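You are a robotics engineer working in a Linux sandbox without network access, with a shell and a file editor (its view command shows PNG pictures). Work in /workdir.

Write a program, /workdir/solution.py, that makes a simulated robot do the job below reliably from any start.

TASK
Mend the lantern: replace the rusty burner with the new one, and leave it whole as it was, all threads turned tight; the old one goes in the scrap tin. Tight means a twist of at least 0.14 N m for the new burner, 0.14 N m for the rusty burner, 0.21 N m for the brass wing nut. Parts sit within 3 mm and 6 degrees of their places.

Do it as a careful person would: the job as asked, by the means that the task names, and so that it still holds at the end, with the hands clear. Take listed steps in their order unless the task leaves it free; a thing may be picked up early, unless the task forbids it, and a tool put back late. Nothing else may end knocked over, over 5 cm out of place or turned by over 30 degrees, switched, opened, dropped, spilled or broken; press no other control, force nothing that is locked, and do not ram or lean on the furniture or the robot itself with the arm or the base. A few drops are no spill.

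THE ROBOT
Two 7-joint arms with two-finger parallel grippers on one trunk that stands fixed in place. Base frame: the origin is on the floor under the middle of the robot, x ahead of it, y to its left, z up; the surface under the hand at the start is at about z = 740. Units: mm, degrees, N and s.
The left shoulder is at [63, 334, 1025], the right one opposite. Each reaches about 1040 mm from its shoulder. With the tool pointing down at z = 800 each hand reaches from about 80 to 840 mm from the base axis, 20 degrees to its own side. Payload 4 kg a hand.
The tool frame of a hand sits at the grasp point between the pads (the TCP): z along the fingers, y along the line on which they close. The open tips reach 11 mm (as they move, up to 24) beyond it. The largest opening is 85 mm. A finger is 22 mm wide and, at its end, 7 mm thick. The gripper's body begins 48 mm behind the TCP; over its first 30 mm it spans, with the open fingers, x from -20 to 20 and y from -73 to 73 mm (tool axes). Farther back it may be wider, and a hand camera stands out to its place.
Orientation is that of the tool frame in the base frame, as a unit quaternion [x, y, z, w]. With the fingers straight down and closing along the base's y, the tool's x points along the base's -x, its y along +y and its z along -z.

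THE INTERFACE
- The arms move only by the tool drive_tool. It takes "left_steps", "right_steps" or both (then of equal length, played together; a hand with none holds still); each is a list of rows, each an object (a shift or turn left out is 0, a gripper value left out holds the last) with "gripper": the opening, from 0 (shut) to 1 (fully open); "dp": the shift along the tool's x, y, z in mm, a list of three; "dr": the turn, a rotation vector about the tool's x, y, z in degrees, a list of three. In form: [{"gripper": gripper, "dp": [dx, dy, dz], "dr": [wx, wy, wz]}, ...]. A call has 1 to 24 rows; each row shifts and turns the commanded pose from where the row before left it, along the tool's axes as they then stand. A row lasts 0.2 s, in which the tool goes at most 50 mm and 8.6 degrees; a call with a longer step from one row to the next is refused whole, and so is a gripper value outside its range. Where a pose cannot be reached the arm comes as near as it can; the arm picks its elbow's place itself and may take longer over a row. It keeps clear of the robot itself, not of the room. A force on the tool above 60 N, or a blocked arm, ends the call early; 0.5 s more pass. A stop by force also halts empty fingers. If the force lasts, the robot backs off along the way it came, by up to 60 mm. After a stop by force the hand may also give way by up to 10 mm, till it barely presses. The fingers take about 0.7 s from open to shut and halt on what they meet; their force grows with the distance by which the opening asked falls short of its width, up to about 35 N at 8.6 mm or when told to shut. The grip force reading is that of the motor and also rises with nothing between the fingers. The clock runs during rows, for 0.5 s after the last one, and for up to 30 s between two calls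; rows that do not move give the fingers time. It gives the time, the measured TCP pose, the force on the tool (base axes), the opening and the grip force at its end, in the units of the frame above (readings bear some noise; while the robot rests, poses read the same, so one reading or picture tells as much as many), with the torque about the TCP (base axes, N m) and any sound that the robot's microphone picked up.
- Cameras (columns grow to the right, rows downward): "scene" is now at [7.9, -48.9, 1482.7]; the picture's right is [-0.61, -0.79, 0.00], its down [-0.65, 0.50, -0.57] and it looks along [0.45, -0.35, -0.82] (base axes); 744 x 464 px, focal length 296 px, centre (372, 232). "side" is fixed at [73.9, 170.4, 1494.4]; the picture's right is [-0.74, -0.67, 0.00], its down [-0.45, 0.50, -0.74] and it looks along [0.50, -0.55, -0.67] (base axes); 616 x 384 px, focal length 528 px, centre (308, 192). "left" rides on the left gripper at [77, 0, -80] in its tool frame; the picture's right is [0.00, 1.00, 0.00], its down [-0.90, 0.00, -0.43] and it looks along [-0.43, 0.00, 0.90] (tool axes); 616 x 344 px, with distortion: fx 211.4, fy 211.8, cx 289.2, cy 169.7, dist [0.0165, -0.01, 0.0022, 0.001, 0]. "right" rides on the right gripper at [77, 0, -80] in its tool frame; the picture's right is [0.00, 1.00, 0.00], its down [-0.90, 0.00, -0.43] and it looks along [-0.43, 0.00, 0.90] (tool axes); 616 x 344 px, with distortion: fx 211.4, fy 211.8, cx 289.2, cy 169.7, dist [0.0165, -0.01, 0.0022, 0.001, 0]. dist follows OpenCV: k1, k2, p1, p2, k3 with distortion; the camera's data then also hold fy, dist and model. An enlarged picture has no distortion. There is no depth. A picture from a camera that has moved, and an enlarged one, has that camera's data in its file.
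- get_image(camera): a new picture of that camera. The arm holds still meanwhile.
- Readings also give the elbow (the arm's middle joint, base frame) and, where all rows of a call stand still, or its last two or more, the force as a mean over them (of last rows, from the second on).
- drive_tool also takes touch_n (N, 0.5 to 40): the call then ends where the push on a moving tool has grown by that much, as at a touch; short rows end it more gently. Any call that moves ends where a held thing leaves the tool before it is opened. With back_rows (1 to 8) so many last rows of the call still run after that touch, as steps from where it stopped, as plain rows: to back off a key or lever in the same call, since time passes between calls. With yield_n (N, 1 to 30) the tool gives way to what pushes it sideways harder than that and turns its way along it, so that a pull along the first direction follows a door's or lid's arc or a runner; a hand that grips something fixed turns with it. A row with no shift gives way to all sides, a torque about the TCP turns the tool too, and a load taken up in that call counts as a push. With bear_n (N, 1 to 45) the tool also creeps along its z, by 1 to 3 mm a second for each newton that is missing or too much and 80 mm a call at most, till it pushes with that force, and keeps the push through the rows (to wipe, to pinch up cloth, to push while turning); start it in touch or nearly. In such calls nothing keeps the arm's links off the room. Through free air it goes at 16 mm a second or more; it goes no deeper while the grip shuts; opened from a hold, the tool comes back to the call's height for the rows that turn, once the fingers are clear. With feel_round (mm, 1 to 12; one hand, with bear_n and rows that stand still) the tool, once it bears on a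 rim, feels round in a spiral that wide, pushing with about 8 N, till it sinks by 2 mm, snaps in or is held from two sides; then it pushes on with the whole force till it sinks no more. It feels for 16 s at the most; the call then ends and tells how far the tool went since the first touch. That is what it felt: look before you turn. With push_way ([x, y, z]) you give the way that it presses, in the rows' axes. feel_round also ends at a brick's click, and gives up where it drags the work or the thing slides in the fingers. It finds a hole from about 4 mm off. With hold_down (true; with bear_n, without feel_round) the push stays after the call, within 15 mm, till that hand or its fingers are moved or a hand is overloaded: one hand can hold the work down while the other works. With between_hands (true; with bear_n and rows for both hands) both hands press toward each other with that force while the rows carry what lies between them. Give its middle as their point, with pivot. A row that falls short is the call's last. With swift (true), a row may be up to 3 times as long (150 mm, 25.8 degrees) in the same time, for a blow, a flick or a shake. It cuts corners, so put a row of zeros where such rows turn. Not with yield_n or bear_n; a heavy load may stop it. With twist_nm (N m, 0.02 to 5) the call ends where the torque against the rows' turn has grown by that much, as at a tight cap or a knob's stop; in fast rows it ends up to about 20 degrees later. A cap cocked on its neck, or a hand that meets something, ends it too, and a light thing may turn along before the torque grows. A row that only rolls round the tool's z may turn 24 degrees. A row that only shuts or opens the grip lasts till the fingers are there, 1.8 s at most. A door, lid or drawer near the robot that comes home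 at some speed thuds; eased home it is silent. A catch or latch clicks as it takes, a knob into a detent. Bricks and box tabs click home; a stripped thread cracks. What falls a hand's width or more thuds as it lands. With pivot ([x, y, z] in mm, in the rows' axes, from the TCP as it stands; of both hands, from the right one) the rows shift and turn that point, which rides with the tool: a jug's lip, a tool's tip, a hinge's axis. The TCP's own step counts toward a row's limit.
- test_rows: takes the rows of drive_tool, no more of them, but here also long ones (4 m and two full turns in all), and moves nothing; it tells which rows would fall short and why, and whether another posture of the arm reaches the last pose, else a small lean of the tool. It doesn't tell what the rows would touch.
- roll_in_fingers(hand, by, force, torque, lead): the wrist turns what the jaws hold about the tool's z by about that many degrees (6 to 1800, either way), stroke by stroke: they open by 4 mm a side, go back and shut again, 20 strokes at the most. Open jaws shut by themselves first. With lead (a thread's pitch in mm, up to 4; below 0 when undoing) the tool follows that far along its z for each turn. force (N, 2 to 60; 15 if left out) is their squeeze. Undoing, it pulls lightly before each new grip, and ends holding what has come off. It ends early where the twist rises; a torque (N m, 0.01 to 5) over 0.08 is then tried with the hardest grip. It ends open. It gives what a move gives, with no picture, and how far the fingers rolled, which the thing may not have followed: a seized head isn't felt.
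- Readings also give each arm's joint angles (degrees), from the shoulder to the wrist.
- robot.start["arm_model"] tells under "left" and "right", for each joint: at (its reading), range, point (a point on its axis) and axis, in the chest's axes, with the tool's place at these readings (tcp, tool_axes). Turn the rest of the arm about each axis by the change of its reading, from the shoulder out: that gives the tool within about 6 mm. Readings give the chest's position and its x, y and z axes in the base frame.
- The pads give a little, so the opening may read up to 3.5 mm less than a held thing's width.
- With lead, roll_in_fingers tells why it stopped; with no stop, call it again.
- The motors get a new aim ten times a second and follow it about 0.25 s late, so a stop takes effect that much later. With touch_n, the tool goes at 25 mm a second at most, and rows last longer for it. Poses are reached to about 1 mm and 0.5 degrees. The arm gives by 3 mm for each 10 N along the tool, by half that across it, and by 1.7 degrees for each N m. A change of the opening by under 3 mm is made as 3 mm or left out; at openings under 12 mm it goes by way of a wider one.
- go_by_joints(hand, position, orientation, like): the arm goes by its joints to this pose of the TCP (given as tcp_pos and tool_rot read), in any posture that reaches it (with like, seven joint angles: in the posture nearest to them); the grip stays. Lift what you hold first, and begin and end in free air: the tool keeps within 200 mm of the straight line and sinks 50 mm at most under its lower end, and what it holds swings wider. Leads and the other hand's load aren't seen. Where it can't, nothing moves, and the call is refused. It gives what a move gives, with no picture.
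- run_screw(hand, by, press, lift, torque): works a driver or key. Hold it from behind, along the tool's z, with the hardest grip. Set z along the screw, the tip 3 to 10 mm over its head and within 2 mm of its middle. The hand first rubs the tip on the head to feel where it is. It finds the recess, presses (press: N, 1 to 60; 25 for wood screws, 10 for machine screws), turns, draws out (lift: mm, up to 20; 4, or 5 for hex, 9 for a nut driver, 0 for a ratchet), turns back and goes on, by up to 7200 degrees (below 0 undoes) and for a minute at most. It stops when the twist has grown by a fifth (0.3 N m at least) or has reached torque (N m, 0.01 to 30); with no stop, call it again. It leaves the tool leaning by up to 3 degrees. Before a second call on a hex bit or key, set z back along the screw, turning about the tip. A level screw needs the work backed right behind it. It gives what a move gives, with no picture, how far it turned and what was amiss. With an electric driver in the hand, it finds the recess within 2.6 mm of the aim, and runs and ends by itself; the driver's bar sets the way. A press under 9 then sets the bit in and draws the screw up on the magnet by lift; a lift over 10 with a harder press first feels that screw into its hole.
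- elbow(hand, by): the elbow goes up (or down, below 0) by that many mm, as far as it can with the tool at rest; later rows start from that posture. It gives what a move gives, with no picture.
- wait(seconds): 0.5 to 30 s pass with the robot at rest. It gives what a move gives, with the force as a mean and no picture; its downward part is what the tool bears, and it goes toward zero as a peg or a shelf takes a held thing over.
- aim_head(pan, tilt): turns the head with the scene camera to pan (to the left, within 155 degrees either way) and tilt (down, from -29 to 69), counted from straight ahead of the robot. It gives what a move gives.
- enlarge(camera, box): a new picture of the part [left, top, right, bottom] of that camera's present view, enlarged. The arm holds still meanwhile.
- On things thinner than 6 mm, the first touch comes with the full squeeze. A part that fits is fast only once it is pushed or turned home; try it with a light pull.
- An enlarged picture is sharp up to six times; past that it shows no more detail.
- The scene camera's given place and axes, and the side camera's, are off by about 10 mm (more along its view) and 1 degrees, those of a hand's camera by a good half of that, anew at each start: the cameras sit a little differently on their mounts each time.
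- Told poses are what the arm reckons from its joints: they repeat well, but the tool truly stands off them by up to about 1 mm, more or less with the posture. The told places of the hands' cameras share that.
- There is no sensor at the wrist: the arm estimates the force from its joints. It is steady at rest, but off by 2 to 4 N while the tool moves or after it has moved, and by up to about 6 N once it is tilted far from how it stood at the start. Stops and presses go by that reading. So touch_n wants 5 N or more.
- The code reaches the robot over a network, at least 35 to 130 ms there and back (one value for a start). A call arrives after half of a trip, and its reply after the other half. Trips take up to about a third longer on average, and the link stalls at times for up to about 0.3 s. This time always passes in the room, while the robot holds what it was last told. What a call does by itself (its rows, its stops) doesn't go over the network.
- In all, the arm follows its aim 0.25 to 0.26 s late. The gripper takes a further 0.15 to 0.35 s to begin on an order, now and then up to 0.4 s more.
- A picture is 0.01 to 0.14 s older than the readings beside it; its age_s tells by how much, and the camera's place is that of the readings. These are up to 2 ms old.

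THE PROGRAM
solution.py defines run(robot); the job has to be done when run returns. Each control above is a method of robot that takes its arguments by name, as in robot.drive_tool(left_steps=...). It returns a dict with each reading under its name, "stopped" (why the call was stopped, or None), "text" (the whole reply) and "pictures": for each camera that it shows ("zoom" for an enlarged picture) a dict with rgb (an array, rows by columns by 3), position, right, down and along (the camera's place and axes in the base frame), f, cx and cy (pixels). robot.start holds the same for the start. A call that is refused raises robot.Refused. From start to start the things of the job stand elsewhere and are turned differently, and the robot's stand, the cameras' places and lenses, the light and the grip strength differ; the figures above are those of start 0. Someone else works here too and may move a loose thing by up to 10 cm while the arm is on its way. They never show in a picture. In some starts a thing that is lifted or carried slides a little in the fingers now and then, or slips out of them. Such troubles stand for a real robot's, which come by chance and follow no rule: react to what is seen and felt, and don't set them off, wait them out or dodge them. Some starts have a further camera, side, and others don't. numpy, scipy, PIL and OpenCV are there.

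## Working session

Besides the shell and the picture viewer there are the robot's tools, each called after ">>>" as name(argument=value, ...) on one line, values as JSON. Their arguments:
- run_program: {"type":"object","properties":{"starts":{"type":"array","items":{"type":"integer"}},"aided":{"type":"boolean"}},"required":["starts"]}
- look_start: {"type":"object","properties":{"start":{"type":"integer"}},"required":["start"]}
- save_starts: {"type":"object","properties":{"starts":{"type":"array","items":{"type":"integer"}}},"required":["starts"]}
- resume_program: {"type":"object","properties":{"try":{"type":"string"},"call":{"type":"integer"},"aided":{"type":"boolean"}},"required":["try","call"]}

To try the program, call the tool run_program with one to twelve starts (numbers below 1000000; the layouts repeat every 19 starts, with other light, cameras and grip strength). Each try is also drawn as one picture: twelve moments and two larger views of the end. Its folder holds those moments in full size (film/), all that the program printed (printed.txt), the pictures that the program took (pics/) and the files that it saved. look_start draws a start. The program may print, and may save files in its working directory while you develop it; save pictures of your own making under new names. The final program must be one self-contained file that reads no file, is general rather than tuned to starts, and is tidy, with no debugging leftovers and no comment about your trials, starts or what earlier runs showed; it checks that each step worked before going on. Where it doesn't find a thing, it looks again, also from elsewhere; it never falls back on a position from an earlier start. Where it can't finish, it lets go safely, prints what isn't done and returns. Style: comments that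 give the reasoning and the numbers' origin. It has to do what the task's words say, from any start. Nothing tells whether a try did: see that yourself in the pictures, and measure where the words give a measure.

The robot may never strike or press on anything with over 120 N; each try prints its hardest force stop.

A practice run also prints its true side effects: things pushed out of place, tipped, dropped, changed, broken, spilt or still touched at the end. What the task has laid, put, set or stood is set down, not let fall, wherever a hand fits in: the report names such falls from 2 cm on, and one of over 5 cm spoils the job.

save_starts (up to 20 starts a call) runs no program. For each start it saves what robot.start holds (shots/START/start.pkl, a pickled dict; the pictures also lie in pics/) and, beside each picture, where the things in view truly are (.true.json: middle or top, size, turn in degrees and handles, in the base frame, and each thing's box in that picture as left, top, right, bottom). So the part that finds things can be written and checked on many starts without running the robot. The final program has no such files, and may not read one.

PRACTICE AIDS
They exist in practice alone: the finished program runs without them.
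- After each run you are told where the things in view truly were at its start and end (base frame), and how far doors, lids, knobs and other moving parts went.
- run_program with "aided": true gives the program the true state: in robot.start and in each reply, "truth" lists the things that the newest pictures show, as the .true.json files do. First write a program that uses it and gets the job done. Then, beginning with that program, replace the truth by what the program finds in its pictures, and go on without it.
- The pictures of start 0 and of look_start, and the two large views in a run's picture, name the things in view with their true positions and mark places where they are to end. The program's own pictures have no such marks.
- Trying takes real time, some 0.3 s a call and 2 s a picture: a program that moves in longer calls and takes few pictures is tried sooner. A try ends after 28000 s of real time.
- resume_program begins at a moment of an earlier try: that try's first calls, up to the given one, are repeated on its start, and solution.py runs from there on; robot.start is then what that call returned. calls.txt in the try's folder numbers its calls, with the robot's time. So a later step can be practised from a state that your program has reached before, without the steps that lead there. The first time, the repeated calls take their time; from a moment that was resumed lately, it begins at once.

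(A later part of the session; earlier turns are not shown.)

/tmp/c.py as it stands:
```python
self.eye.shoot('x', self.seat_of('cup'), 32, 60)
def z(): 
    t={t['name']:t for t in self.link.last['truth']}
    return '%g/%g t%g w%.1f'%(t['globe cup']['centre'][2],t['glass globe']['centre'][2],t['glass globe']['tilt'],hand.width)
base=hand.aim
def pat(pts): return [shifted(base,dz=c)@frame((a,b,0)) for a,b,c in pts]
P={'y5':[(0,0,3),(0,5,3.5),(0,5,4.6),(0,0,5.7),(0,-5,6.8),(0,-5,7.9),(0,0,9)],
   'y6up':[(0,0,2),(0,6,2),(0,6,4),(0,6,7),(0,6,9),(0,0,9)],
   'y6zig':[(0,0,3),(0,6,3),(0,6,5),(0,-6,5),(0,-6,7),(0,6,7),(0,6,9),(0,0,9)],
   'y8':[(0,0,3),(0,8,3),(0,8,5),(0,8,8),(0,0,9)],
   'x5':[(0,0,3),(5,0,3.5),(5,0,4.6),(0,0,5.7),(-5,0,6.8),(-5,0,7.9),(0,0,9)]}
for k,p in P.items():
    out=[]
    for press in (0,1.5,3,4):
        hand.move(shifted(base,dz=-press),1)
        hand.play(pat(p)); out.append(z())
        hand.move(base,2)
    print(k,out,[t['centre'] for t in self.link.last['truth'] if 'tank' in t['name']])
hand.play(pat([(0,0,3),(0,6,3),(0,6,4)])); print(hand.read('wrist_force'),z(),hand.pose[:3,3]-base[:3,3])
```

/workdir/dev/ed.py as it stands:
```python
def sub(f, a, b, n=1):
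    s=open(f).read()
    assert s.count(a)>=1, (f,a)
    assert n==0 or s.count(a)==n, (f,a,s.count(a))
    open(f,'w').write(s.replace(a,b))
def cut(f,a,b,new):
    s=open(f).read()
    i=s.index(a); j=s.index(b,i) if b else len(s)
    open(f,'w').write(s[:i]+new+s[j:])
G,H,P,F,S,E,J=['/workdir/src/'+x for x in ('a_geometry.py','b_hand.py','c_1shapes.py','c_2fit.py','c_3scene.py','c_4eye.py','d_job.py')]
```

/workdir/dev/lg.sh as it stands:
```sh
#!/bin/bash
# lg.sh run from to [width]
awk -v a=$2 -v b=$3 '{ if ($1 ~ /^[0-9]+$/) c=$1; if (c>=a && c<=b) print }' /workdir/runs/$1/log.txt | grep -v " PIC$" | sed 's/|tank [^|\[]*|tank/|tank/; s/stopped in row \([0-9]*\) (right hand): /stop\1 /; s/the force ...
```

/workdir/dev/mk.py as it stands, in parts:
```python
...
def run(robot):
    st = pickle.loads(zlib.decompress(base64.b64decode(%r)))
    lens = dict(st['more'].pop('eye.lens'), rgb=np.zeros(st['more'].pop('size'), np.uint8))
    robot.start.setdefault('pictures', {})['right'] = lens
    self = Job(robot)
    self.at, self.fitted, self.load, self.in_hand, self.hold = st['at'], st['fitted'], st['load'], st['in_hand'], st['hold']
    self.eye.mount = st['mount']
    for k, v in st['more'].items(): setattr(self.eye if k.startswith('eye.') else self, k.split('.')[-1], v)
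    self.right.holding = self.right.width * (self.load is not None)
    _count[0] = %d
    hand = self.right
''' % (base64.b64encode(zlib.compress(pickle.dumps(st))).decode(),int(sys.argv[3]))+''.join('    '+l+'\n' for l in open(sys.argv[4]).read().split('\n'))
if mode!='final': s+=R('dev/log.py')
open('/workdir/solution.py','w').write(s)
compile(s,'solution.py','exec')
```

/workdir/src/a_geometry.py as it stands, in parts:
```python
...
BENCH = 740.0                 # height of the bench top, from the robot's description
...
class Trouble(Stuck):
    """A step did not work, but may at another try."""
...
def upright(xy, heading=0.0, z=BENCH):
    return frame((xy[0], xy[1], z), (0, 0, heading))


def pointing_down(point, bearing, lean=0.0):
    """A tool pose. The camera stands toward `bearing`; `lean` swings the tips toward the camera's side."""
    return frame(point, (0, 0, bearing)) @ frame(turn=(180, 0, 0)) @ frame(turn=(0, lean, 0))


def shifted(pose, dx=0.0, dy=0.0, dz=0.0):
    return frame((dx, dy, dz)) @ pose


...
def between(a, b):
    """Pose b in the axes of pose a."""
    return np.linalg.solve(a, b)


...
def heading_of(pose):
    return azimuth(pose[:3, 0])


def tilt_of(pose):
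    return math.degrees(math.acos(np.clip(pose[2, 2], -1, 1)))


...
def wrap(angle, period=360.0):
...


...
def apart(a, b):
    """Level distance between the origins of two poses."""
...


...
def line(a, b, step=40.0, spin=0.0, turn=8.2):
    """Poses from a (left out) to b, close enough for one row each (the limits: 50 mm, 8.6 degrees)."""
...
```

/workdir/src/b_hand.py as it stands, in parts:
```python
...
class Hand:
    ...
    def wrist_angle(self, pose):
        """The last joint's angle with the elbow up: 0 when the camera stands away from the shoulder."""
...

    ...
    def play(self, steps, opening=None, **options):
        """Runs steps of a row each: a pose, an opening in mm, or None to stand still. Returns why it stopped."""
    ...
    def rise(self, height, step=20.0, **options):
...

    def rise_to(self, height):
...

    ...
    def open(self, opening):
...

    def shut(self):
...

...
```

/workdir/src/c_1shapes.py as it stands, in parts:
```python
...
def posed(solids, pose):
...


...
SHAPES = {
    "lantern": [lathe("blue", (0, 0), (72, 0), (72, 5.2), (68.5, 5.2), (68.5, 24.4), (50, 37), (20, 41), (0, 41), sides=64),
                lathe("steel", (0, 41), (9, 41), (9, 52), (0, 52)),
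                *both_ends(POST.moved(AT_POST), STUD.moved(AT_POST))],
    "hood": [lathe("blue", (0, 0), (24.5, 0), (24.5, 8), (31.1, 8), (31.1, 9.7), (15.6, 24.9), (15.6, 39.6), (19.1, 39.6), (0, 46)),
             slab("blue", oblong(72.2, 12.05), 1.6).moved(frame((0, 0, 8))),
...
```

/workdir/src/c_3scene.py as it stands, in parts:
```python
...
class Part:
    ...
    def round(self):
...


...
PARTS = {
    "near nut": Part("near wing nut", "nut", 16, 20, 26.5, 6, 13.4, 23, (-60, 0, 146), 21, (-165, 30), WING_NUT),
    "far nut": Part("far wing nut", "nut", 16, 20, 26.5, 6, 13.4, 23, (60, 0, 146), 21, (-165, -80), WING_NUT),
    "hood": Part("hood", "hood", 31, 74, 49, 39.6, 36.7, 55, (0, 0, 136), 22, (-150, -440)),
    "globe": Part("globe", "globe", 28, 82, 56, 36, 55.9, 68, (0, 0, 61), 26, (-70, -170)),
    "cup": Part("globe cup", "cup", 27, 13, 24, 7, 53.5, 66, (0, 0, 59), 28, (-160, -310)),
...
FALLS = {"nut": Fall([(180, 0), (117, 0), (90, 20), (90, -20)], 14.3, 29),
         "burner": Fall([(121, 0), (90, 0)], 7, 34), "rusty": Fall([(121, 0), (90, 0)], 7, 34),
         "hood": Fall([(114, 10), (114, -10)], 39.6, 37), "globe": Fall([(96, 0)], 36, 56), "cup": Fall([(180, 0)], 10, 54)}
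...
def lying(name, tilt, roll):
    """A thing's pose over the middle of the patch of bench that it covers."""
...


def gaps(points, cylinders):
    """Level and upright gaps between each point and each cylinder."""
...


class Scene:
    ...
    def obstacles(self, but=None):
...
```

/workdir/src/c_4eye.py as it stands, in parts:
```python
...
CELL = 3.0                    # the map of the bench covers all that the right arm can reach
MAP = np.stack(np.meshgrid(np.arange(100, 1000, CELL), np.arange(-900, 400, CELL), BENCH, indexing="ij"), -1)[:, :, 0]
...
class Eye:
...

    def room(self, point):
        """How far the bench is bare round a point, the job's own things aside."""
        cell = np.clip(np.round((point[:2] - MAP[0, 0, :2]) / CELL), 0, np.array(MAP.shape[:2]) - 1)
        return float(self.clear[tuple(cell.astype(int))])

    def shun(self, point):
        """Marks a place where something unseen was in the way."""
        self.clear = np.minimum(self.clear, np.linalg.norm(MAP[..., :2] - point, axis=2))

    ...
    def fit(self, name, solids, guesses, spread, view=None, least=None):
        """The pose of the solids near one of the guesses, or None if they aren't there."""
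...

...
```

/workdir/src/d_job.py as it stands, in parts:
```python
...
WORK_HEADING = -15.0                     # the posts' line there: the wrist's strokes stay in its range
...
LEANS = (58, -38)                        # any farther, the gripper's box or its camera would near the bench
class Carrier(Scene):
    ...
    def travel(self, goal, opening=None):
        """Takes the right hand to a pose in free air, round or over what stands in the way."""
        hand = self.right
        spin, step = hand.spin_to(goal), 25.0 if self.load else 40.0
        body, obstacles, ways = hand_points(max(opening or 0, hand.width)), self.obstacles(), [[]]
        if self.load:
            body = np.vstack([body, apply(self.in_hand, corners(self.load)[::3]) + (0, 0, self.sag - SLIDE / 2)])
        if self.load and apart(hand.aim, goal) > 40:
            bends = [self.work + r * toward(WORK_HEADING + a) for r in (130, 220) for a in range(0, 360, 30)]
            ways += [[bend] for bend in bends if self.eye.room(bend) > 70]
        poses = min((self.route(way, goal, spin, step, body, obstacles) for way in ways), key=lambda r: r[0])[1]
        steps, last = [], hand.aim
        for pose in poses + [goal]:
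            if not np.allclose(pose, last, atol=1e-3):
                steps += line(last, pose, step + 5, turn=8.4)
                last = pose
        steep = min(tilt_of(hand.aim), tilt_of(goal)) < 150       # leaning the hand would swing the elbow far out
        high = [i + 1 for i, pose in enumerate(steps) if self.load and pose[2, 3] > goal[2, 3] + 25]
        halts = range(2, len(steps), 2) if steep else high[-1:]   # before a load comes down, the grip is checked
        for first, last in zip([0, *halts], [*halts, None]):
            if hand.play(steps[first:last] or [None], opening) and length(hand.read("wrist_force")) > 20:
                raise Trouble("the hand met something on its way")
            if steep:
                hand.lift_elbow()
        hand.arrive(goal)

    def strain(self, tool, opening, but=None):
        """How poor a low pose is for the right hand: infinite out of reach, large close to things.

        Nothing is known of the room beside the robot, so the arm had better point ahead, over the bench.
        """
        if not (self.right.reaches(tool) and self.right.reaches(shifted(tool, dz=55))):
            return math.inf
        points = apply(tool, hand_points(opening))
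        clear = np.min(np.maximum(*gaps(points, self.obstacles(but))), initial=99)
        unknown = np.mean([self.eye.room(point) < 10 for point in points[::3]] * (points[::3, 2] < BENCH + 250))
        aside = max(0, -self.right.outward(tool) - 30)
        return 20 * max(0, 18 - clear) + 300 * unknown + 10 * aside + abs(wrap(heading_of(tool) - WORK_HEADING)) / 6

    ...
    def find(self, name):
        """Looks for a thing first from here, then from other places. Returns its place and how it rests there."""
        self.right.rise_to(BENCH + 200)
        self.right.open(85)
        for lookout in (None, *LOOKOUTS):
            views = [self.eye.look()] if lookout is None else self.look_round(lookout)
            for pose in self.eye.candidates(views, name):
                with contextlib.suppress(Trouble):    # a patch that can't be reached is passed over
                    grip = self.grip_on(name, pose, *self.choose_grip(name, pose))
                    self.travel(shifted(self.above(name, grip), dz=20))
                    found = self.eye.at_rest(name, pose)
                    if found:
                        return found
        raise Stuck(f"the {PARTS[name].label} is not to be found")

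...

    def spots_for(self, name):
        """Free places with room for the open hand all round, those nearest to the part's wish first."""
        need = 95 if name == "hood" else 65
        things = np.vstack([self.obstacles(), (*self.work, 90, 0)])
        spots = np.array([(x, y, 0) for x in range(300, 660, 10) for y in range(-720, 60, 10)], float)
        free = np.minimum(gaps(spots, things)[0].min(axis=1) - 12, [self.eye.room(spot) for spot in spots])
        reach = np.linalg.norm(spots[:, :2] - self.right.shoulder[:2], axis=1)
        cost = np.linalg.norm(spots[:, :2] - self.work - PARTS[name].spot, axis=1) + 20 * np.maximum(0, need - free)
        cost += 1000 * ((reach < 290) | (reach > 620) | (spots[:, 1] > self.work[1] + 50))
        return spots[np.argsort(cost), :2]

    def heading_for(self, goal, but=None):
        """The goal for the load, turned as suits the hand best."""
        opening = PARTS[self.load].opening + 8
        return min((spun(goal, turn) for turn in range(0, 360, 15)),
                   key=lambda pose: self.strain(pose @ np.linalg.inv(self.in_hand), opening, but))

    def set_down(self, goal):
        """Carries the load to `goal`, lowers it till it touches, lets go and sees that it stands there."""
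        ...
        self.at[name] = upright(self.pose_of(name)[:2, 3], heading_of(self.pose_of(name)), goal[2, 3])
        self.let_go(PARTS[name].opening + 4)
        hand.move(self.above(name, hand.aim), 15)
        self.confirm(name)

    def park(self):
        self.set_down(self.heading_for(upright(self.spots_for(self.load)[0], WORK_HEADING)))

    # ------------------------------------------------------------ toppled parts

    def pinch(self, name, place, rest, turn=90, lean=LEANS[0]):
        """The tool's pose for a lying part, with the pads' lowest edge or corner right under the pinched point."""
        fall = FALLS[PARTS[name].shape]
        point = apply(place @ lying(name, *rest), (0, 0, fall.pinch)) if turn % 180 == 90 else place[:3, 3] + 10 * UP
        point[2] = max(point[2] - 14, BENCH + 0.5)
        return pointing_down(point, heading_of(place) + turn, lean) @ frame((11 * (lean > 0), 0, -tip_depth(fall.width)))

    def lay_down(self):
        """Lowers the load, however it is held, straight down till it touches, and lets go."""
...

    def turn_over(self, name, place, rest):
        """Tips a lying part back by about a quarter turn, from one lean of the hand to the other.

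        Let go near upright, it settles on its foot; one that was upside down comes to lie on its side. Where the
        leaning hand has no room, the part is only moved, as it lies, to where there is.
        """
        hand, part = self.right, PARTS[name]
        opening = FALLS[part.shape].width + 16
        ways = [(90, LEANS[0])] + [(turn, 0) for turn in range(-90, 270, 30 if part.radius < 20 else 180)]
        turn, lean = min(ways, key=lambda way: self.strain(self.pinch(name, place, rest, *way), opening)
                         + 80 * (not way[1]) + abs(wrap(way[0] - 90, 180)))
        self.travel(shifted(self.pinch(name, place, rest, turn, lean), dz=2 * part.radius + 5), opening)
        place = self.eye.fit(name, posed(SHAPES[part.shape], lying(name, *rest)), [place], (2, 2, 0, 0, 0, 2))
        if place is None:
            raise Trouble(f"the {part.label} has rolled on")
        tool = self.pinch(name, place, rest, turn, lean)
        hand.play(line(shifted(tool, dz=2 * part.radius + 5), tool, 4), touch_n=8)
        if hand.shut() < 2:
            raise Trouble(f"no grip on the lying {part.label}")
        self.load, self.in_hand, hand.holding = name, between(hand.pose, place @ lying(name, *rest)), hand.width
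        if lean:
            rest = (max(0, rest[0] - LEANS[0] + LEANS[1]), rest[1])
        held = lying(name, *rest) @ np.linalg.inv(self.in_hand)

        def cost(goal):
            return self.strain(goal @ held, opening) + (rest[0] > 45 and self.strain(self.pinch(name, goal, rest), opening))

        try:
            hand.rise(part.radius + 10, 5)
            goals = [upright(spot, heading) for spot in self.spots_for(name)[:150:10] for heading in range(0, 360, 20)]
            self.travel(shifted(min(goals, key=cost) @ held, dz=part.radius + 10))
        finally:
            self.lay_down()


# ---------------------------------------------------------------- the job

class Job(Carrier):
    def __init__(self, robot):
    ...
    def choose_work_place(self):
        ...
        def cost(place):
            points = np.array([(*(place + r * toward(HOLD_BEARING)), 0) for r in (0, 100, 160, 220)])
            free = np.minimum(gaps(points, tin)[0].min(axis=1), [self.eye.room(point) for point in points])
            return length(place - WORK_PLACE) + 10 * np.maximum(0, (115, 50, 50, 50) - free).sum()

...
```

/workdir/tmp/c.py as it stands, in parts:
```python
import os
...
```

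```bash
cd /workdir && dev/lg.sh 044_start8 176 420 200 | grep -v "at_rest\|lift_elbow\|look_round" | sed 's/|tank.*//' | awk '!/turn_over\/travel R2 /' | cut -c1-170; grep -o " e-\?[0-9]*,[0-9]*" runs/044_start8/log.txt | tr -d ' e' | sort -t, -k1 -n | sed -n '1,3p'; grep -o " e-\?[0-9]*,[0-9]*" runs/044_start8/log.txt | tr -d ' e' | sort -t, -k2 -n | sed -n '1,3p'
```

```text
176 t421  R3 [439.5 -330.0 915.1] b-15 F[1 0 -2] Tz-0.11 w70.5 J-13,20,27,-38 e-344,1439 L31 |burner 380 -340 759 y75 t0 
177 t422 rise_to R2 [439.7 -330.1 941.1] b-15 F[1 0 -1] Tz-0.23 w70.5 J-14,16,32,-34 e-343,1442 L31 |burner 380 -340 759 y75 t0 
179 t424 search/find/open R1 [439.2 -330.1 939.9] b-15 F[1 -0 -1] Tz-0.16 w85.3 J-14,16,32,-34 e-343,1442 L31 |burner 380 -340 759 y75 t0 
193 t448 search/find/travel R24 [488.7 -308.5 935.7] b-0 F[0 1 -1] Tz-0.09 w85.3 J-5,2,58,-5 e-337,1411 L32 |nut 490 -308 750 y169 t180 
194 t449 search/find/travel R3 [489.4 -308.7 813.8] b-0 F[1 0 -1] Tz-0.11 w85.3 J-4,4,38,-6 e-334,1371 L31 |nut 490 -308 750 y169 t180 
196 t460 search/turn_over/travel R13 [489.7 -308.7 800.5] b-101 F[1 1 -1] Tz-0.18 w45.1 J25,-24,39,-82 e-249,1357 L31 |nut 490 -308 750 y169 t180 
   # fit search/turn_over far nut r0.46 at [489.6 -309.2 740.0] d[0.4 0.8 -0.0 | 0.0 -0.0 0.0] err -0.4 -1.2 h0.2 (t180 z740)
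198 t462 search/turn_over R10 [488.9 -309.3 763.2] b-101 F[1 1 -1] Tz-0.04 w45.1 J22,-27,33,-79 e-251,1337 L31 |nut 490 -308 750 y169 t180 
199 t464 search/turn_over/shut R1 [489.3 -309.5 764.0] b-101 F[1 1 -1] Tz-0.11 w30.8 J22,-27,33,-79 e-251,1338 L31 |nut 490 -308 750 y169 t180 
200 t466 search/turn_over R6 [489.3 -309.1 789.7] b-101 F[-0 1 -0] Tz-0.06 w30.8 J24,-25,37,-81 e-249,1352 L31 |nut 490 -308 776 y169 t180 
201 t469 search/turn_over/travel R7 [510.8 -340.4 790.6] b-51 F[0 0 -0] Tz-0.06 w30.8 J10,-10,37,-40 e-309,1351 L31 |nut 510 -340 777 y-140 t180 
202 t473 search/turn_over/lay_down R18 [509.5 -340.6 764.1] b-51 F[0 0 -1] Tz-0.07 w30.8 J10,-11,33,-39 e-310,1337 L31 |nut 509 -340 750 y-141 t180 
203 t474 lay_down/let_go/open R1 [509.7 -340.6 764.0] b-51 F[1 1 -0] Tz-0.11 w47.2 J10,-11,33,-39 e-310,1337 L31 |nut 510 -340 750 y-141 t180 
204 t476 search/find/rise_to R8 [510.4 -340.5 940.0] b-51 F[1 1 -1] Tz0.00 w47.2 J14,-6,60,-43 e-310,1405 L31 |nut 510 -340 750 y-141 t180 
205 t478 search/find/open R1 [510.4 -340.6 939.7] b-50 F[0 1 -1] Tz0.13 w85.3 J14,-6,60,-43 e-310,1405 L31 |nut 510 -340 750 y-141 t180 
219 t499 search/find/travel R24 [510.3 -339.1 935.5] b-0 F[0 0 -0] Tz-0.05 w85.3 J-1,1,60,1 e-343,1404 L31 |nut 510 -340 750 y-141 t180 
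220 t500 search/find/travel R3 [510.3 -339.0 812.7] b0 F[1 1 -0] Tz-0.03 w85.3 J-1,1,40,0 e-344,1363 L31 |nut 510 -340 750 y-141 t180 
222 t509 search/turn_over/travel R7 [509.0 -340.0 800.4] b-51 F[-0 0 0] Tz-0.06 w45.1 J13,-13,38,-37 e-304,1357 L31 |nut 510 -340 750 y-141 t180 
   # fit search/turn_over far nut r0.47 at [509.4 -339.6 740.0] d[0.1 0.2 0.0 | -0.0 0.0 -0.2] err -0.6 0.4 h0.5 (t180 z740)
224 t512 search/turn_over R10 [509.4 -339.5 763.6] b-51 F[0 0 -1] Tz0.14 w45.1 J11,-14,33,-36 e-306,1337 L31 |nut 510 -340 750 y-141 t180 
225 t514 search/turn_over/shut R1 [510.0 -339.5 763.5] b-51 F[1 -0 1] Tz-0.01 w30.5 J12,-14,34,-37 e-303,1335 L31 |nut 511 -340 750 y-141 t179 
226 t516 search/turn_over R6 [509.8 -339.7 788.8] b-51 F[0 1 -1] Tz-0.11 w30.5 J13,-13,37,-38 e-302,1349 L31 |nut 510 -340 775 y-141 t179 
227 t521 search/turn_over/travel R20 [419.5 -249.9 788.9] b109 F[-0 1 -2] Tz-0.07 w30.5 J-29,34,31,64 e-373,1364 L32 |nut 420 -249 775 y20 t179 
228 t525 search/turn_over/lay_down R17 [419.7 -249.7 763.7] b109 F[0 1 -2] Tz0.01 w30.5 J-25,37,27,61 e-363,1351 L31 |nut 420 -249 750 y20 t179 
229 t526 lay_down/let_go/open R1 [419.7 -249.7 763.5] b109 F[-0 0 -2] Tz0.00 w46.4 J-25,37,27,61 e-363,1351 L31 |nut 420 -249 750 y20 t180 
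230 t529 search/find/rise_to R8 [420.0 -249.7 940.1] b109 F[0 1 -1] Tz-0.07 w46.4 J-43,17,57,79 e-388,1420 L31 |nut 420 -249 750 y20 t180 
231 t530 search/find/open R1 [419.6 -249.5 940.3] b109 F[0 1 -1] Tz-0.10 w85.3 J-43,17,57,79 e-388,1420 L31 |nut 420 -249 750 y20 t180 
233 t534 search/find/travel R16 [421.7 -248.9 813.4] b-0 F[0 0 -1] Tz0.01 w85.3 J-2,2,31,-14 e-297,1391 L31 |nut 420 -249 750 y20 t180 
   # fit search/turn_over far nut r0.52 at [420.4 -249.9 740.0] d[-0.0 0.4 -0.0 | -0.0 -0.0 0.3] err 0.4 -0.9 h-0.1 (t180 z740)
252 t564 search/turn_over R10 [415.7 -236.9 761.8] b-70 F[3 -2 -2] Tz-0.27 w45.1 J8,47,60,-164 e-24,1231 L32 |nut 420 -249 750 y20 t180 
253 t566 search/turn_over/shut R1 [415.9 -236.9 762.2] b-70 F[3 -2 0] Tz-0.24 w30.8 J8,47,60,-164 e-23,1231 L32 |nut 421 -249 750 y20 t180 
254 t567 search/turn_over R6 [416.2 -237.1 788.2] b-70 F[3 -2 -2] Tz-0.29 w30.8 J8,47,62,-162 e-35,1254 L31 |nut 421 -250 776 y20 t180 
293 t617 search/turn_over/travel R1 [411.5 -239.6 786.3] b130 F[0 -2 -1] Tz0.11 w30.8 J18,63,29,24 e-90,1335 L31 |nut 420 -250 774 y-140 t84 
295 t622 search/turn_over/lay_down R18 [411.5 -239.6 765.3] b130 F[0 -1 -0] Tz0.05 w30.8 J6,74,35,12 e-105,1322 L32 |nut 420 -250 754 y-140 t84 
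296 t623 lay_down/let_go/open R1 [411.4 -239.7 764.9] b130 F[0 -1 -1] Tz-0.02 w47.5 J6,74,35,12 e-104,1321 L31 |nut 425 -257 746 y-139 t117 
297 t625 search/find/rise_to R7 [411.1 -239.8 939.6] b130 F[0 -1 -2] Tz0.10 w47.5 J-3,48,56,50 e-246,1425 L32 |nut 425 -257 746 y-139 t117 
298 t627 search/find/open R1 [411.1 -239.5 940.1] b130 F[0 -1 -2] Tz0.12 w85.3 J-3,48,56,50 e-246,1425 L32 |nut 425 -257 746 y-139 t117 
300 t628 search/find/travel R2 [411.4 -240.5 871.2] b123 F[2 -1 -1] Tz-0.06 w85.3 J-1,50,49,39 e-201,1397 L32 |nut 425 -257 746 y-139 t117 
302 t630 search/find/travel R2 [413.0 -241.4 871.1] b111 F[1 -0 0] Tz-0.09 w85.3 J-2,40,53,41 e-208,1393 L32 |nut 425 -257 746 y-139 t117 
304 t632 search/find/travel R2 [413.4 -243.3 870.7] b99 F[1 -1 -0] Tz-0.14 w85.3 J-1,32,57,41 e-216,1388 L31 |nut 425 -257 746 y-139 t117 
306 t634 search/find/travel R2 [414.7 -244.9 871.0] b86 F[2 -0 -0] Tz-0.16 w85.3 J1,24,58,40 e-223,1387 L32 |nut 425 -257 746 y-139 t117 
308 t636 search/find/travel R2 [415.6 -246.8 871.4] b74 F[1 -0 -1] Tz0.06 w85.3 J2,17,60,37 e-235,1386 L32 |nut 425 -257 746 y-139 t117 
310 t638 search/find/travel R2 [417.1 -247.7 867.4] b62 F[0 1 -0] Tz-0.12 w85.3 J3,12,59,33 e-245,1386 L32 |nut 425 -257 746 y-139 t117 
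312 t640 search/find/travel R2 [417.5 -249.2 860.0] b49 F[1 0 0] Tz-0.11 w85.3 J5,6,56,27 e-254,1387 L32 |nut 425 -257 746 y-139 t117 
314 t642 search/find/travel R2 [418.1 -250.6 813.9] b37 F[0 -1 -0] Tz-0.01 w85.3 J6,1,46,21 e-255,1372 L32 |nut 425 -257 746 y-139 t117 
316 t644 search/find/travel R2 [418.5 -252.3 813.4] b24 F[0 1 -0] Tz-0.09 w85.3 J8,-4,42,15 e-263,1379 L32 |nut 425 -257 746 y-139 t117 
318 t646 search/find/travel R2 [420.3 -253.7 813.9] b12 F[0 0 0] Tz-0.11 w85.3 J10,-8,37,8 e-265,1385 L31 |nut 425 -257 746 y-139 t117 
320 t648 search/find/travel R2 [420.8 -255.8 813.4] b-0 F[1 -1 -1] Tz-0.11 w85.3 J12,-12,32,-0 e-263,1391 L32 |nut 425 -257 746 y-139 t117 
335 t680 search/find/travel R24 [423.5 -255.3 936.2] b-0 F[-0 -0 -1] Tz-0.15 w85.3 J3,-1,54,-10 e-307,1429 L32 |nut 425 -257 746 y-139 t117 
336 t681 search/find/travel R3 [424.5 -254.9 813.4] b-0 F[0 1 0] Tz0.02 w85.3 J2,-2,32,-9 e-288,1390 L32 |nut 425 -257 746 y-139 t117 
360 t715 search/turn_over/travel R1 [437.1 -271.0 799.2] b130 F[0 1 0] Tz0.07 w45.1 J-7,-25,88,156 e-455,1212 L32 |nut 425 -257 746 y-139 t117 
   # fit search/turn_over far nut r0.33 at [423.7 -255.7 740.0] d[-0.8 0.9 0.0 | 0.0 -0.0 -0.7] err -1.3 1.3 h-1.4 (t117 z735)
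   # TROUBLE search/turn_over: ('the far wing nut has rolled on',)
363 t718 search/find/rise_to R6 [436.5 -270.8 940.4] b130 F[0 1 -1] Tz0.09 w45.1 J-8,-27,100,148 e-440,1298 L32 |nut 425 -257 746 y-139 t117 
364 t719 search/find/open R1 [437.0 -270.9 940.5] b130 F[0 1 -1] Tz0.05 w85.3 J-8,-27,100,148 e-440,1298 L32 |nut 425 -257 746 y-139 t117 
366 t720 search/find/travel R2 [436.0 -270.1 855.3] b127 F[0 1 1] Tz0.03 w85.3 J-6,-27,88,153 e-450,1263 L32 |nut 425 -257 746 y-139 t117 
368 t723 search/find/travel R2 [436.3 -268.6 814.1] b119 F[0 1 0] Tz0.04 w85.3 J-6,-31,77,154 e-460,1263 L32 |nut 425 -257 746 y-139 t117 
370 t725 search/find/travel R2 [434.6 -267.5 813.8] b107 F[-0 1 -2] Tz-0.10 w85.3 J-4,-37,66,153 e-457,1297 L31 |nut 425 -257 746 y-139 t117 
372 t727 search/find/travel R2 [434.6 -266.3 813.7] b96 F[-0 0 -0] Tz-0.10 w85.3 J-4,-44,55,152 e-450,1326 L31 |nut 425 -257 746 y-139 t117 
374 t730 search/find/travel R2 [432.4 -264.7 813.3] b85 F[-0 0 -1] Tz0.08 w85.3 J-4,-52,44,150 e-437,1351 L32 |nut 425 -257 746 y-139 t117 
376 t732 search/find/travel R2 [431.2 -263.0 813.6] b73 F[0 0 -1] Tz0.01 w85.3 J-4,-62,35,146 e-414,1371 L31 |nut 425 -257 746 y-139 t117 
378 t734 search/find/travel R2 [430.1 -262.9 813.2] b62 F[-0 -1 -1] Tz0.05 w85.3 J-5,-72,25,141 e-393,1386 L31 |nut 425 -257 746 y-139 t117 
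380 t736 search/find/travel R2 [429.9 -261.0 813.5] b51 F[-1 -0 -1] Tz-0.14 w85.3 J-4,-75,17,127 e-361,1397 L31 |nut 425 -257 746 y-139 t117 
382 t738 search/find/travel R2 [428.1 -259.5 812.7] b40 F[-1 -1 -1] Tz0.06 w85.3 J10,-70,17,106 e-304,1402 L32 |nut 425 -257 746 y-139 t117 
384 t740 search/find/travel R2 [426.4 -258.3 812.9] b28 F[0 0 -0] Tz0.07 w85.3 J31,-58,23,78 e-232,1394 L32 |nut 425 -257 746 y-139 t117 
386 t743 search/find/travel R2 [425.8 -257.4 813.2] b17 F[-0 0 -1] Tz-0.02 w85.3 J34,-42,26,49 e-212,1389 L31 |nut 425 -257 746 y-139 t117 
388 t745 search/find/travel R2 [424.3 -255.5 812.7] b5 F[0 1 -0] Tz-0.05 w85.3 J36,-34,33,28 e-198,1380 L31 |nut 425 -257 746 y-139 t117 
390 t747 search/find/travel R1 [424.2 -254.3 812.8] b-0 F[0 -0 -2] Tz-0.06 w85.3 J29,-26,35,14 e-215,1382 L32 |nut 425 -257 746 y-139 t117 
415 t781 search/turn_over/travel R1 [437.7 -270.5 799.2] b130 F[0 1 -1] Tz0.05 w45.1 J-4,-26,88,157 e-445,1214 L32 |nut 425 -257 746 y-139 t117 
   # fit search/turn_over far nut r0.32 at [424.0 -255.5 740.0] d[-0.3 0.6 0.0 | 0.0 -0.0 -0.2] err -1.0 1.5 h-0.7 (t117 z735)
   # TROUBLE search/turn_over: ('the far wing nut has rolled on',)
418 t784 search/find/rise_to R6 [437.5 -270.3 940.4] b130 F[-0 0 -1] Tz-0.13 w45.1 J-4,-28,101,150 e-428,1300 L31 |nut 425 -257 746 y-139 t117 
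419 t786 search/find/open R1 [437.0 -270.3 939.5] b130 F[-0 0 -1] Tz-0.08 w85.3 J-4,-28,101,150 e-429,1298 L32 |nut 425 -257 746 y-139 t117 
-488,1388
-477,1267
-477,1267
-468,1209
-468,1209
-467,1210
```

```bash
cd /workdir && grep -n "room(" src/*.py && cat > tmp/e3.py <<'EOF'
import sys; sys.path.insert(0,'dev')
from ed import *
cut(E, '    def room(self, point):', '    def shun', '''    def room(self, points):
        """How far the bench is bare round each point, the job's own things aside."""
        cells = np.clip(np.round((points[..., :2] - MAP[0, 0, :2]) / CELL), 0, np.array(MAP.shape[:2]) - 1)
        return self.clear[tuple(cells.astype(int).T)]

''')
sub(J, "np.mean([self.eye.room(point) < 10 for point in points[::3]] * (points[::3, 2] < BENCH + 250))", "np.mean((self.eye.room(points) < 10) & (points[:, 2] < BENCH + 250))")
sub(J, "[self.eye.room(spot) for spot in spots]", "self.eye.room(spots)")
sub(J, "[self.eye.room(point) for point in points]", "self.eye.room(points)")
cut(J, '    def spots_for(self, name):', '    def heading_for', '''    def spots_for(self, name, spacing):
        """Places on the bench, and how poor each is: the open hand wants room all round, and the arm easy reach."""
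        need = 95 if name == "hood" else 65
        things = np.vstack([self.obstacles(), (*self.work, 90, 0)])
        spots = np.array([(x, y, 0) for x in range(300, 660, spacing) for y in range(-720, 60, spacing)], float)
        free = np.minimum(gaps(spots, things)[0].min(axis=1) - 12, self.eye.room(spots))
        reach = np.linalg.norm(spots[:, :2] - self.right.shoulder[:2], axis=1)
        far = (reach < 290) | (reach > 620) | (spots[:, 1] > self.work[1] + 50)
        return spots[:, :2], 20 * np.maximum(0, need - free) + 1000 * far

''')
cut(J, '    def park(self):', '    # ------------------------------------------------------------ toppled', '''    def park(self):
        spots, costs = self.spots_for(self.load, 10)
        spot = spots[np.argmin(costs + np.linalg.norm(spots - self.work - PARTS[self.load].spot, axis=1))]
        self.set_down(self.heading_for(upright(spot, WORK_HEADING)))

''')
cut(J, '    def turn_over(self, name, place, rest):', '''

# ---------------------------------------------------------------- the job''', '''    def turn_over(self, name, place, rest):
        """Tips a lying part back by about a quarter turn, from one lean of the hand to the other.

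        Let go near upright, it settles on its foot; one that was upside down comes to lie on its side. Where the
        leaning hand has no room, the part is only moved, as it lies, to where there is.
        """
        hand, part = self.right, PARTS[name]
        opening, lift = FALLS[part.shape].width + 16, part.radius + 10

        def effort(tool):                 # a steep lean is easy only in the arm's own plane
            return self.strain(tool, opening) + abs(hand.wrist_angle(tool)) * (180 - tilt_of(tool)) / 25

        ways = [(90, LEANS[0])] + [(turn, 0) for turn in range(-90, 270, 30 if part.radius < 20 else 180)]
        turn, lean = min(ways, key=lambda way: effort(self.pinch(name, place, rest, *way))
                         + 150 * (not way[1]) + abs(wrap(way[0] - 90, 180)))
        self.travel(shifted(self.pinch(name, place, rest, turn, lean), dz=2 * lift), opening)
        place = self.eye.fit(name, posed(SHAPES[part.shape], lying(name, *rest)), [place], (1.5, 1.5, 0, 0, 0, 2), least=0.25)
        if place is None:
            raise Trouble(f"the {part.label} has rolled on")
        tool = self.pinch(name, place, rest, turn, lean)
        hand.play(line(shifted(tool, dz=2 * lift), tool, 4), touch_n=8)
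        if hand.shut() < 2:
            raise Trouble(f"no grip on the lying {part.label}")
        self.load, self.in_hand, hand.holding = name, between(hand.pose, place @ lying(name, *rest)), hand.width
        if lean:
            rest = (max(0, rest[0] - LEANS[0] + LEANS[1]), rest[1])
        held, next_pinch = lying(name, *rest) @ np.linalg.inv(self.in_hand), between(place, self.pinch(name, place, rest))
        goals = [(upright(spot, heading), cost) for spot, cost in zip(*self.spots_for(name, 30)) if cost < 500
                 for heading in range(0, 360, 15)]
        try:
            hand.rise(lift, 5)
            goal = min(goals, key=lambda goal: goal[1] + apart(goal[0], place) / 10 + effort(goal[0] @ held)
                       + (rest[0] > 45 and min(effort(goal[0] @ next_pinch), 150 if lean else 1000)))[0]
            self.travel(shifted(goal @ held, dz=lift))
        finally:
            self.lay_down()
''')
sub(J, '''        self.right.rise_to(BENCH + 200)
        self.right.open(85)
        for lookout in (None''', '''        hand = self.right
        hand.rise_to(BENCH + 200)
        self.travel(pointing_down(hand.aim[:3, 3], heading_of(hand.aim)), 85)
        for lookout in (None''')
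sub(J, "range(2, len(steps), 2)", "range(3, len(steps), 3)")
EOF
python tmp/e3.py && python dev/mk.py real runs/038_start8 165 tmp/c.py
```

```text
src/c_4eye.py:97:    def room(self, point):
src/d_job.py:56:            ways += [[bend] for bend in bends if self.eye.room(bend) > 70]
src/d_job.py:82:        unknown = np.mean([self.eye.room(point) < 10 for point in points[::3]] * (points[::3, 2] < BENCH + 250))
src/d_job.py:218:        free = np.minimum(gaps(spots, things)[0].min(axis=1) - 12, [self.eye.room(spot) for spot in spots])
src/d_job.py:343:            free = np.minimum(gaps(points, tin)[0].min(axis=1), [self.eye.room(point) for point in points])
```

>>> resume_program(try="038_start8", call=165, aided=true)

```text
start 8: the program ran to its end; ended at 968 s after 316 calls; force stops 0; side effects: lantern tank is still touched; picture: runs/045_start8/film.png
truly, at the start (base frame, mm): lantern tank middle [516.0, -273.0, 820.0], turned -72.0 degrees; globe cup middle [516.0, -273.0, 805.0], turned -72.0 degrees; glass globe middle [516.0, -273.0, 842.0], turned -72.0 degrees; lantern hood middle [516.0, -273.0, 913.0], turned -72.0 degrees; new burner middle [676.0, -110.0, 759.0], turned 75.0 degrees; brass wing nut middle [497.0, -216.0, 896.0], turned -72.0 degrees; brass wing nut middle [535.0, -330.0, 896.0], turned -72.0 degrees; rusty burner middle [516.0, -273.0, 802.0], turned -72.0 degrees; scrap tin top [625.0, -450.0, 744.0], turned -90.0 degrees
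truly, at the end (base frame, mm): lantern tank middle [542.0, -143.0, 820.0], turned -15.0 degrees; globe cup middle [542.0, -143.0, 805.0], turned -15.0 degrees; glass globe middle [542.0, -143.0, 842.0], turned -15.0 degrees; lantern hood middle [390.0, -580.0, 777.0], turned -15.0 degrees; new burner middle [396.0, -422.0, 759.0], turned 5.0 degrees; brass wing nut middle [370.0, -110.0, 750.0], turned -45.0 degrees; brass wing nut middle [487.0, -498.0, 750.0], turned -37.0 degrees; rusty burner middle [542.0, -143.0, 802.0], turned -15.0 degrees; scrap tin top [625.0, -450.0, 744.0], turned -90.0 degrees; scrap tin middle [625.0, -450.0, 757.0], turned -90.0 degrees; fork bracket middle [560.0, 292.0, 802.0], turned -90.0 degrees
! 217 no grip on the lying far wing nut
far nut [393.0, -288.0, 747.0] 134.0 90 -> [674.0, -302.0, 750.0] 0 calls 178 228
far nut [445.0, -302.0, 746.0] -109.0 117 -> [394.0, -451.0, 750.0] 0 calls 240 319
far nut [453.0, -309.0, 750.0] -175.0 0 -> [453.0, -309.0, 750.0] 0 calls 331 349
far nut [480.0, -327.0, 750.0] 7.0 0 -> [480.0, -327.0, 750.0] 0 calls 361 367
far nut [392.0, -282.0, 747.0] 166.0 90 -> [487.0, -498.0, 750.0] 0 calls 379 398
new [394.0, -274.0, 759.0] 93.0 0 -> [394.0, -274.0, 759.0] 0 calls 410 415
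new [334.0, -191.0, 753.0] -38.0 121 -> [396.0, -422.0, 759.0] 0 calls 427 481
```

```bash
cd /workdir && dev/lg.sh 045_start8 176 490 200 | grep  "turn_over\|TROUBLE\|let_go" | grep -v "lift_elbow" | sed 's/|tank.*//; s/search\///' | awk '!/turn_over\/travel R3 /' | cut -c1-170; grep -o " e-\?[0-9]*,[0-9]*" runs/045_start8/log.txt | tr -d ' e' | sort -t, -k1 -n | sed -n '1,2p'; grep -o " e-\?[0-9]*,[0-9]*" runs/045_start8/log.txt | tr -d ' e' | sort -t, -k2 -n | sed -n '1,2p'
```

```text
196 t458 turn_over/travel R10 [393.0 -288.4 815.8] b74 F[0 0 0] Tz0.00 w45.1 J-19,18,30,48 e-360,1397 L32 |nut 393 -288 747 y134 t90 
   # fit turn_over far nut r0.41 at [392.5 -287.6 740.0] d[-0.8 -0.4 0.0 | -0.0 0.0 0.4] err -0.5 0.4 h0.2 (t90 z735)
198 t461 turn_over R13 [392.9 -288.3 763.4] b74 F[1 -1 0] Tz0.16 w45.1 J-13,23,19,44 e-345,1368 L31 |nut 393 -288 747 y134 t90 
199 t463 turn_over/shut R1 [393.0 -288.3 764.1] b74 F[1 -0 -0] Tz0.06 w29.2 J-13,23,19,44 e-345,1369 L31 |nut 395 -289 747 y134 t96 
200 t464 turn_over R6 [393.0 -287.7 789.6] b74 F[1 -0 -1] Tz-0.05 w29.2 J-16,21,25,46 e-355,1383 L31 |nut 395 -288 772 y134 t96 
201 t469 turn_over/travel R10 [630.3 -301.4 789.6] b30 F[-0 -0 -1] Tz-0.02 w29.2 J-5,5,52,23 e-334,1292 L31 |nut 631 -303 772 y90 t96 
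202 t473 turn_over/lay_down R17 [630.0 -301.8 763.7] b29 F[0 0 -1] Tz-0.07 w28.9 J-4,5,49,23 e-333,1279 L31 |nut 631 -304 747 y89 t97 
203 t474 lay_down/let_go/open R1 [629.7 -301.7 763.3] b29 F[0 -0 -1] Tz-0.08 w45.1 J-4,5,49,23 e-333,1279 L31 |nut 632 -303 747 y91 t90 
213 t493 turn_over/travel R2 [613.8 -304.4 813.6] b4 F[2 -1 -2] Tz0.13 w45.1 J0,2,-64,-0 e-323,1290 L32 |nut 632 -303 747 y91 t90 
   # fit turn_over far nut r0.37 at [632.0 -303.0 740.0] d[-0.2 0.1 -0.0 | 0.0 -0.0 -1.8] err 0.0 -0.0 h0.6 (t90 z735)
216 t498 turn_over R13 [613.1 -303.2 762.3] b2 F[2 -1 -1] Tz0.05 w45.1 J0,-2,-72,-1 e-311,1231 L31 |nut 632 -303 747 y91 t90 
217 t500 turn_over/shut R1 [613.2 -303.5 761.8] b1 F[1 -2 -0] Tz0.12 w0.0 J0,-2,-72,-1 e-310,1231 L31 |nut 674 -302 750 y-179 t0 
   # TROUBLE turn_over: ('no grip on the lying far wing nut',)
   # fit turn_over far nut r0.30 at [443.9 -301.5 740.0] d[-0.3 0.6 -0.0 | 0.0 -0.0 0.4] err -1.1 0.5 h-0.3 (t117 z735)
263 t583 turn_over R13 [449.1 -303.4 763.1] b-20 F[1 -0 -0] Tz0.07 w45.1 J13,-18,26,-6 e-278,1356 L31 |nut 445 -302 746 y-109 t117 
264 t585 turn_over/shut R1 [449.0 -303.3 763.4] b-20 F[1 -0 1] Tz0.13 w30.8 J13,-18,26,-6 e-278,1356 L31 |nut 445 -302 746 y-109 t116 
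265 t586 turn_over R6 [448.6 -303.5 789.2] b-20 F[1 0 1] Tz0.09 w30.8 J14,-17,30,-7 e-277,1371 L31 |nut 444 -302 772 y-109 t116 
266 t592 turn_over/travel R17 [476.9 -475.6 789.4] b119 F[0 1 -2] Tz-0.01 w30.8 J-26,26,40,115 e-500,1341 L32 |nut 479 -480 772 y29 t115 
267 t596 turn_over/lay_down R17 [476.3 -476.2 763.7] b119 F[0 0 -1] Tz-0.09 w30.8 J-24,28,36,113 e-504,1327 L31 |nut 479 -480 746 y29 t115 
268 t597 lay_down/let_go/open R1 [476.3 -476.2 763.4] b119 F[-0 0 -1] Tz-0.10 w47.5 J-24,28,36,113 e-504,1327 L32 |nut 478 -480 746 y29 t117 
274 t614 turn_over/travel R8 [476.4 -476.3 815.4] b-61 F[1 0 -0] Tz-0.05 w45.1 J21,-19,41,-24 e-359,1363 L31 |nut 478 -480 746 y29 t117 
   # fit turn_over far nut r0.41 at [478.6 -481.0 740.0] d[0.5 -0.1 0.0 | -0.0 0.0 0.0] err 0.6 -1.0 h0.3 (t117 z735)
276 t617 turn_over R13 [475.6 -476.5 762.8] b-61 F[-1 1 -0] Tz0.03 w45.1 J18,-22,34,-21 e-373,1336 L32 |nut 478 -480 746 y29 t117 
277 t619 turn_over/shut R1 [476.2 -476.7 763.5] b-61 F[-0 1 0] Tz-0.04 w30.8 J18,-22,34,-21 e-373,1336 L32 |nut 479 -480 746 y29 t115 
278 t621 turn_over R6 [476.0 -476.9 789.3] b-61 F[-0 1 -1] Tz-0.07 w30.8 J20,-21,37,-22 e-365,1350 L32 |nut 478 -480 772 y29 t115 
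279 t624 turn_over/travel R8 [594.7 -627.4 788.6] b-30 F[1 -0 -2] Tz0.07 w30.8 J13,-13,59,7 e-472,1261 L32 |nut 598 -630 771 y60 t115 
280 t628 turn_over/lay_down R17 [595.5 -627.9 763.6] b-31 F[1 1 0] Tz-0.08 w30.8 J13,-13,56,7 e-476,1249 L31 |nut 599 -630 746 y60 t115 
281 t630 lay_down/let_go/open R1 [594.7 -627.5 762.7] b-31 F[1 1 -1] Tz-0.06 w47.5 J13,-13,56,7 e-476,1249 L32 |nut 598 -630 746 y60 t117 
293 t650 turn_over/travel R2 [583.0 -620.1 813.5] b-31 F[1 -2 -1] Tz-0.01 w45.1 J-10,-7,-57,10 e-527,1287 L31 |nut 598 -630 746 y60 t117 
   # fit turn_over far nut r0.40 at [599.4 -630.4 740.0] d[0.2 0.0 -0.0 | -0.0 0.0 0.5] err 1.4 -0.4 h0.1 (t117 z735)
296 t654 turn_over R13 [582.9 -621.0 762.1] b-30 F[1 -2 -1] Tz0.13 w45.1 J-9,-4,-63,9 e-547,1235 L32 |nut 598 -630 746 y60 t117 
297 t656 turn_over/shut R1 [583.0 -621.0 762.2] b-30 F[1 -2 -1] Tz0.04 w30.8 J-9,-4,-64,9 e-547,1234 L32 |nut 598 -630 747 y59 t116 
298 t658 turn_over R6 [582.4 -620.9 787.7] b-30 F[1 -2 -2] Tz0.04 w30.8 J-10,-5,-60,9 e-538,1261 L32 |nut 598 -630 772 y59 t116 
307 t671 turn_over/travel R2 [406.9 -454.0 793.3] b-15 F[1 1 -0] Tz-0.04 w30.8 J10,-4,81,8 e-409,1266 L31 |nut 390 -450 778 y76 t20 
309 t676 turn_over/lay_down R17 [405.8 -453.4 767.4] b-15 F[0 1 -0] Tz0.12 w30.8 J10,-5,78,8 e-412,1251 L32 |nut 389 -449 752 y76 t20 
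310 t677 lay_down/let_go/open R1 [406.2 -453.5 767.2] b-16 F[0 2 0] Tz0.16 w46.7 J10,-5,78,8 e-412,1251 L32 |nut 394 -451 750 y77 t0 
384 t805 turn_over/travel R16 [391.8 -287.2 815.1] b-102 F[0 0 -1] Tz-0.04 w45.1 J40,-35,34,-72 e-207,1386 L32 |nut 392 -282 747 y166 t90 
   # fit turn_over far nut r0.41 at [391.1 -282.5 740.0] d[-0.9 0.1 0.0 | 0.0 0.0 -2.5] err -0.9 -0.5 h0.0 (t90 z735)
386 t809 turn_over R13 [389.5 -286.7 763.2] b-104 F[-0 -0 -0] Tz-0.07 w45.1 J31,-45,26,-66 e-209,1358 L31 |nut 392 -282 747 y166 t90 
387 t811 turn_over/shut R1 [391.0 -287.0 764.4] b-104 F[0 0 3] Tz-0.06 w12.7 J31,-45,26,-66 e-209,1359 L31 |nut 393 -279 754 y122 t72 
388 t812 turn_over R6 [390.3 -287.0 789.3] b-104 F[0 -0 -1] Tz-0.16 w12.7 J36,-40,30,-70 e-205,1373 L31 |nut 392 -279 778 y122 t72 
389 t820 turn_over/travel R24 [471.3 -430.3 789.9] b87 F[1 0 -1] Tz-0.10 w12.7 J-17,19,35,84 e-447,1356 L32 |nut 471 -438 779 y-46 t72 
390 t821 turn_over/travel R4 [476.3 -477.1 790.3] b119 F[0 1 0] Tz-0.06 w12.7 J-27,28,39,114 e-503,1341 L31 |nut 481 -484 780 y-14 t72 
391 t825 turn_over/lay_down R17 [475.6 -476.5 764.5] b119 F[-0 0 -0] Tz0.02 w12.7 J-24,30,35,112 e-506,1328 L31 |nut 480 -484 754 y-14 t72 
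392 t826 lay_down/let_go/open R1 [476.3 -476.9 764.6] b119 F[-0 0 -1] Tz-0.06 w28.9 J-24,30,35,112 e-506,1328 L31 |nut 487 -498 750 y-37 t0 
433 t889 turn_over/travel R2 [325.0 -186.0 821.4] b-30 F[0 -0 -0] Tz-0.22 w50.5 J-0,0,26,-58 e-258,1413 L31 |burner 334 -191 753 y-35 t121 
   # fit turn_over new r0.51 at [330.7 -188.9 740.0] d[-0.0 -0.0 0.0 | -0.0 0.0 -0.2] err -3.3 2.1 h-84.6 (t121 z728)
435 t892 turn_over R14 [326.0 -185.6 767.3] b-30 F[1 0 0] Tz-0.12 w50.5 J0,0,15,-58 e-229,1381 L31 |burner 334 -191 753 y-35 t121 
436 t894 turn_over/shut R1 [326.0 -185.4 767.7] b-30 F[2 0 2] Tz-0.13 w33.5 J0,0,14,-58 e-228,1381 L31 |burner 335 -190 753 y-38 t121 
437 t896 turn_over R6 [325.6 -185.9 794.0] b-30 F[-1 0 -1] Tz-0.03 w33.5 J0,0,20,-58 e-243,1398 L31 |burner 334 -191 779 y-38 t121 
438 t903 turn_over/travel R22 [600.5 -636.2 794.1] b120 F[-1 1 -1] Tz-0.12 w33.5 J-45,42,69,126 e-614,1213 L31 |burner 596 -628 779 y112 t121 
439 t904 turn_over/travel/arrive R1 [603.1 -636.1 795.3] b120 F[-0 0 -1] Tz-0.08 w33.5 J-44,43,69,126 e-611,1214 L31 |burner 598 -628 780 y112 t122 
440 t908 turn_over/lay_down R18 [602.8 -635.5 767.5] b120 F[0 0 1] Tz0.03 w33.5 J-45,45,66,124 e-618,1198 L31 |burner 598 -628 753 y112 t122 
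441 t909 lay_down/let_go/open R1 [602.8 -635.4 767.1] b120 F[-1 0 -0] Tz0.08 w49.7 J-45,45,66,124 e-618,1198 L31 |burner 601 -625 753 y88 t122 
   # fit turn_over new r0.51 at [603.8 -627.8 740.0] d[0.2 0.3 0.0 | 0.0 -0.0 1.0] err 2.8 -2.8 h-46.1 (t122 z723)
456 t934 turn_over R14 [599.1 -623.1 766.3] b-48 F[2 -1 -1] Tz-0.06 w50.5 J12,-31,-50,-8 e-376,1240 L31 |burner 601 -625 753 y88 t122 
457 t936 turn_over/shut R1 [599.0 -622.9 766.5] b-48 F[2 -1 1] Tz-0.11 w33.5 J12,-31,-50,-8 e-376,1239 L31 |burner 601 -625 753 y87 t122 
458 t938 turn_over R6 [599.5 -622.5 793.4] b-48 F[2 -0 -1] Tz-0.26 w33.5 J13,-32,-47,-6 e-370,1265 L31 |burner 601 -625 780 y87 t122 
469 t950 turn_over/travel R1 [398.9 -424.0 792.2] b-15 F[1 1 -1] Tz-0.05 w33.5 J12,-7,78,8 e-384,1274 L31 |burner 385 -421 791 y15 t26 
471 t955 turn_over/lay_down R18 [397.9 -423.4 765.8] b-15 F[1 1 1] Tz-0.02 w33.5 J12,-8,76,8 e-387,1257 L31 |burner 384 -420 764 y16 t26 
472 t956 lay_down/let_go/open R1 [398.1 -423.4 765.3] b-15 F[1 1 1] Tz-0.06 w49.7 J12,-8,76,8 e-387,1257 L31 |burner 396 -422 759 y5 t0 
-618,1198
-618,1198
-618,1198
-618,1198
```

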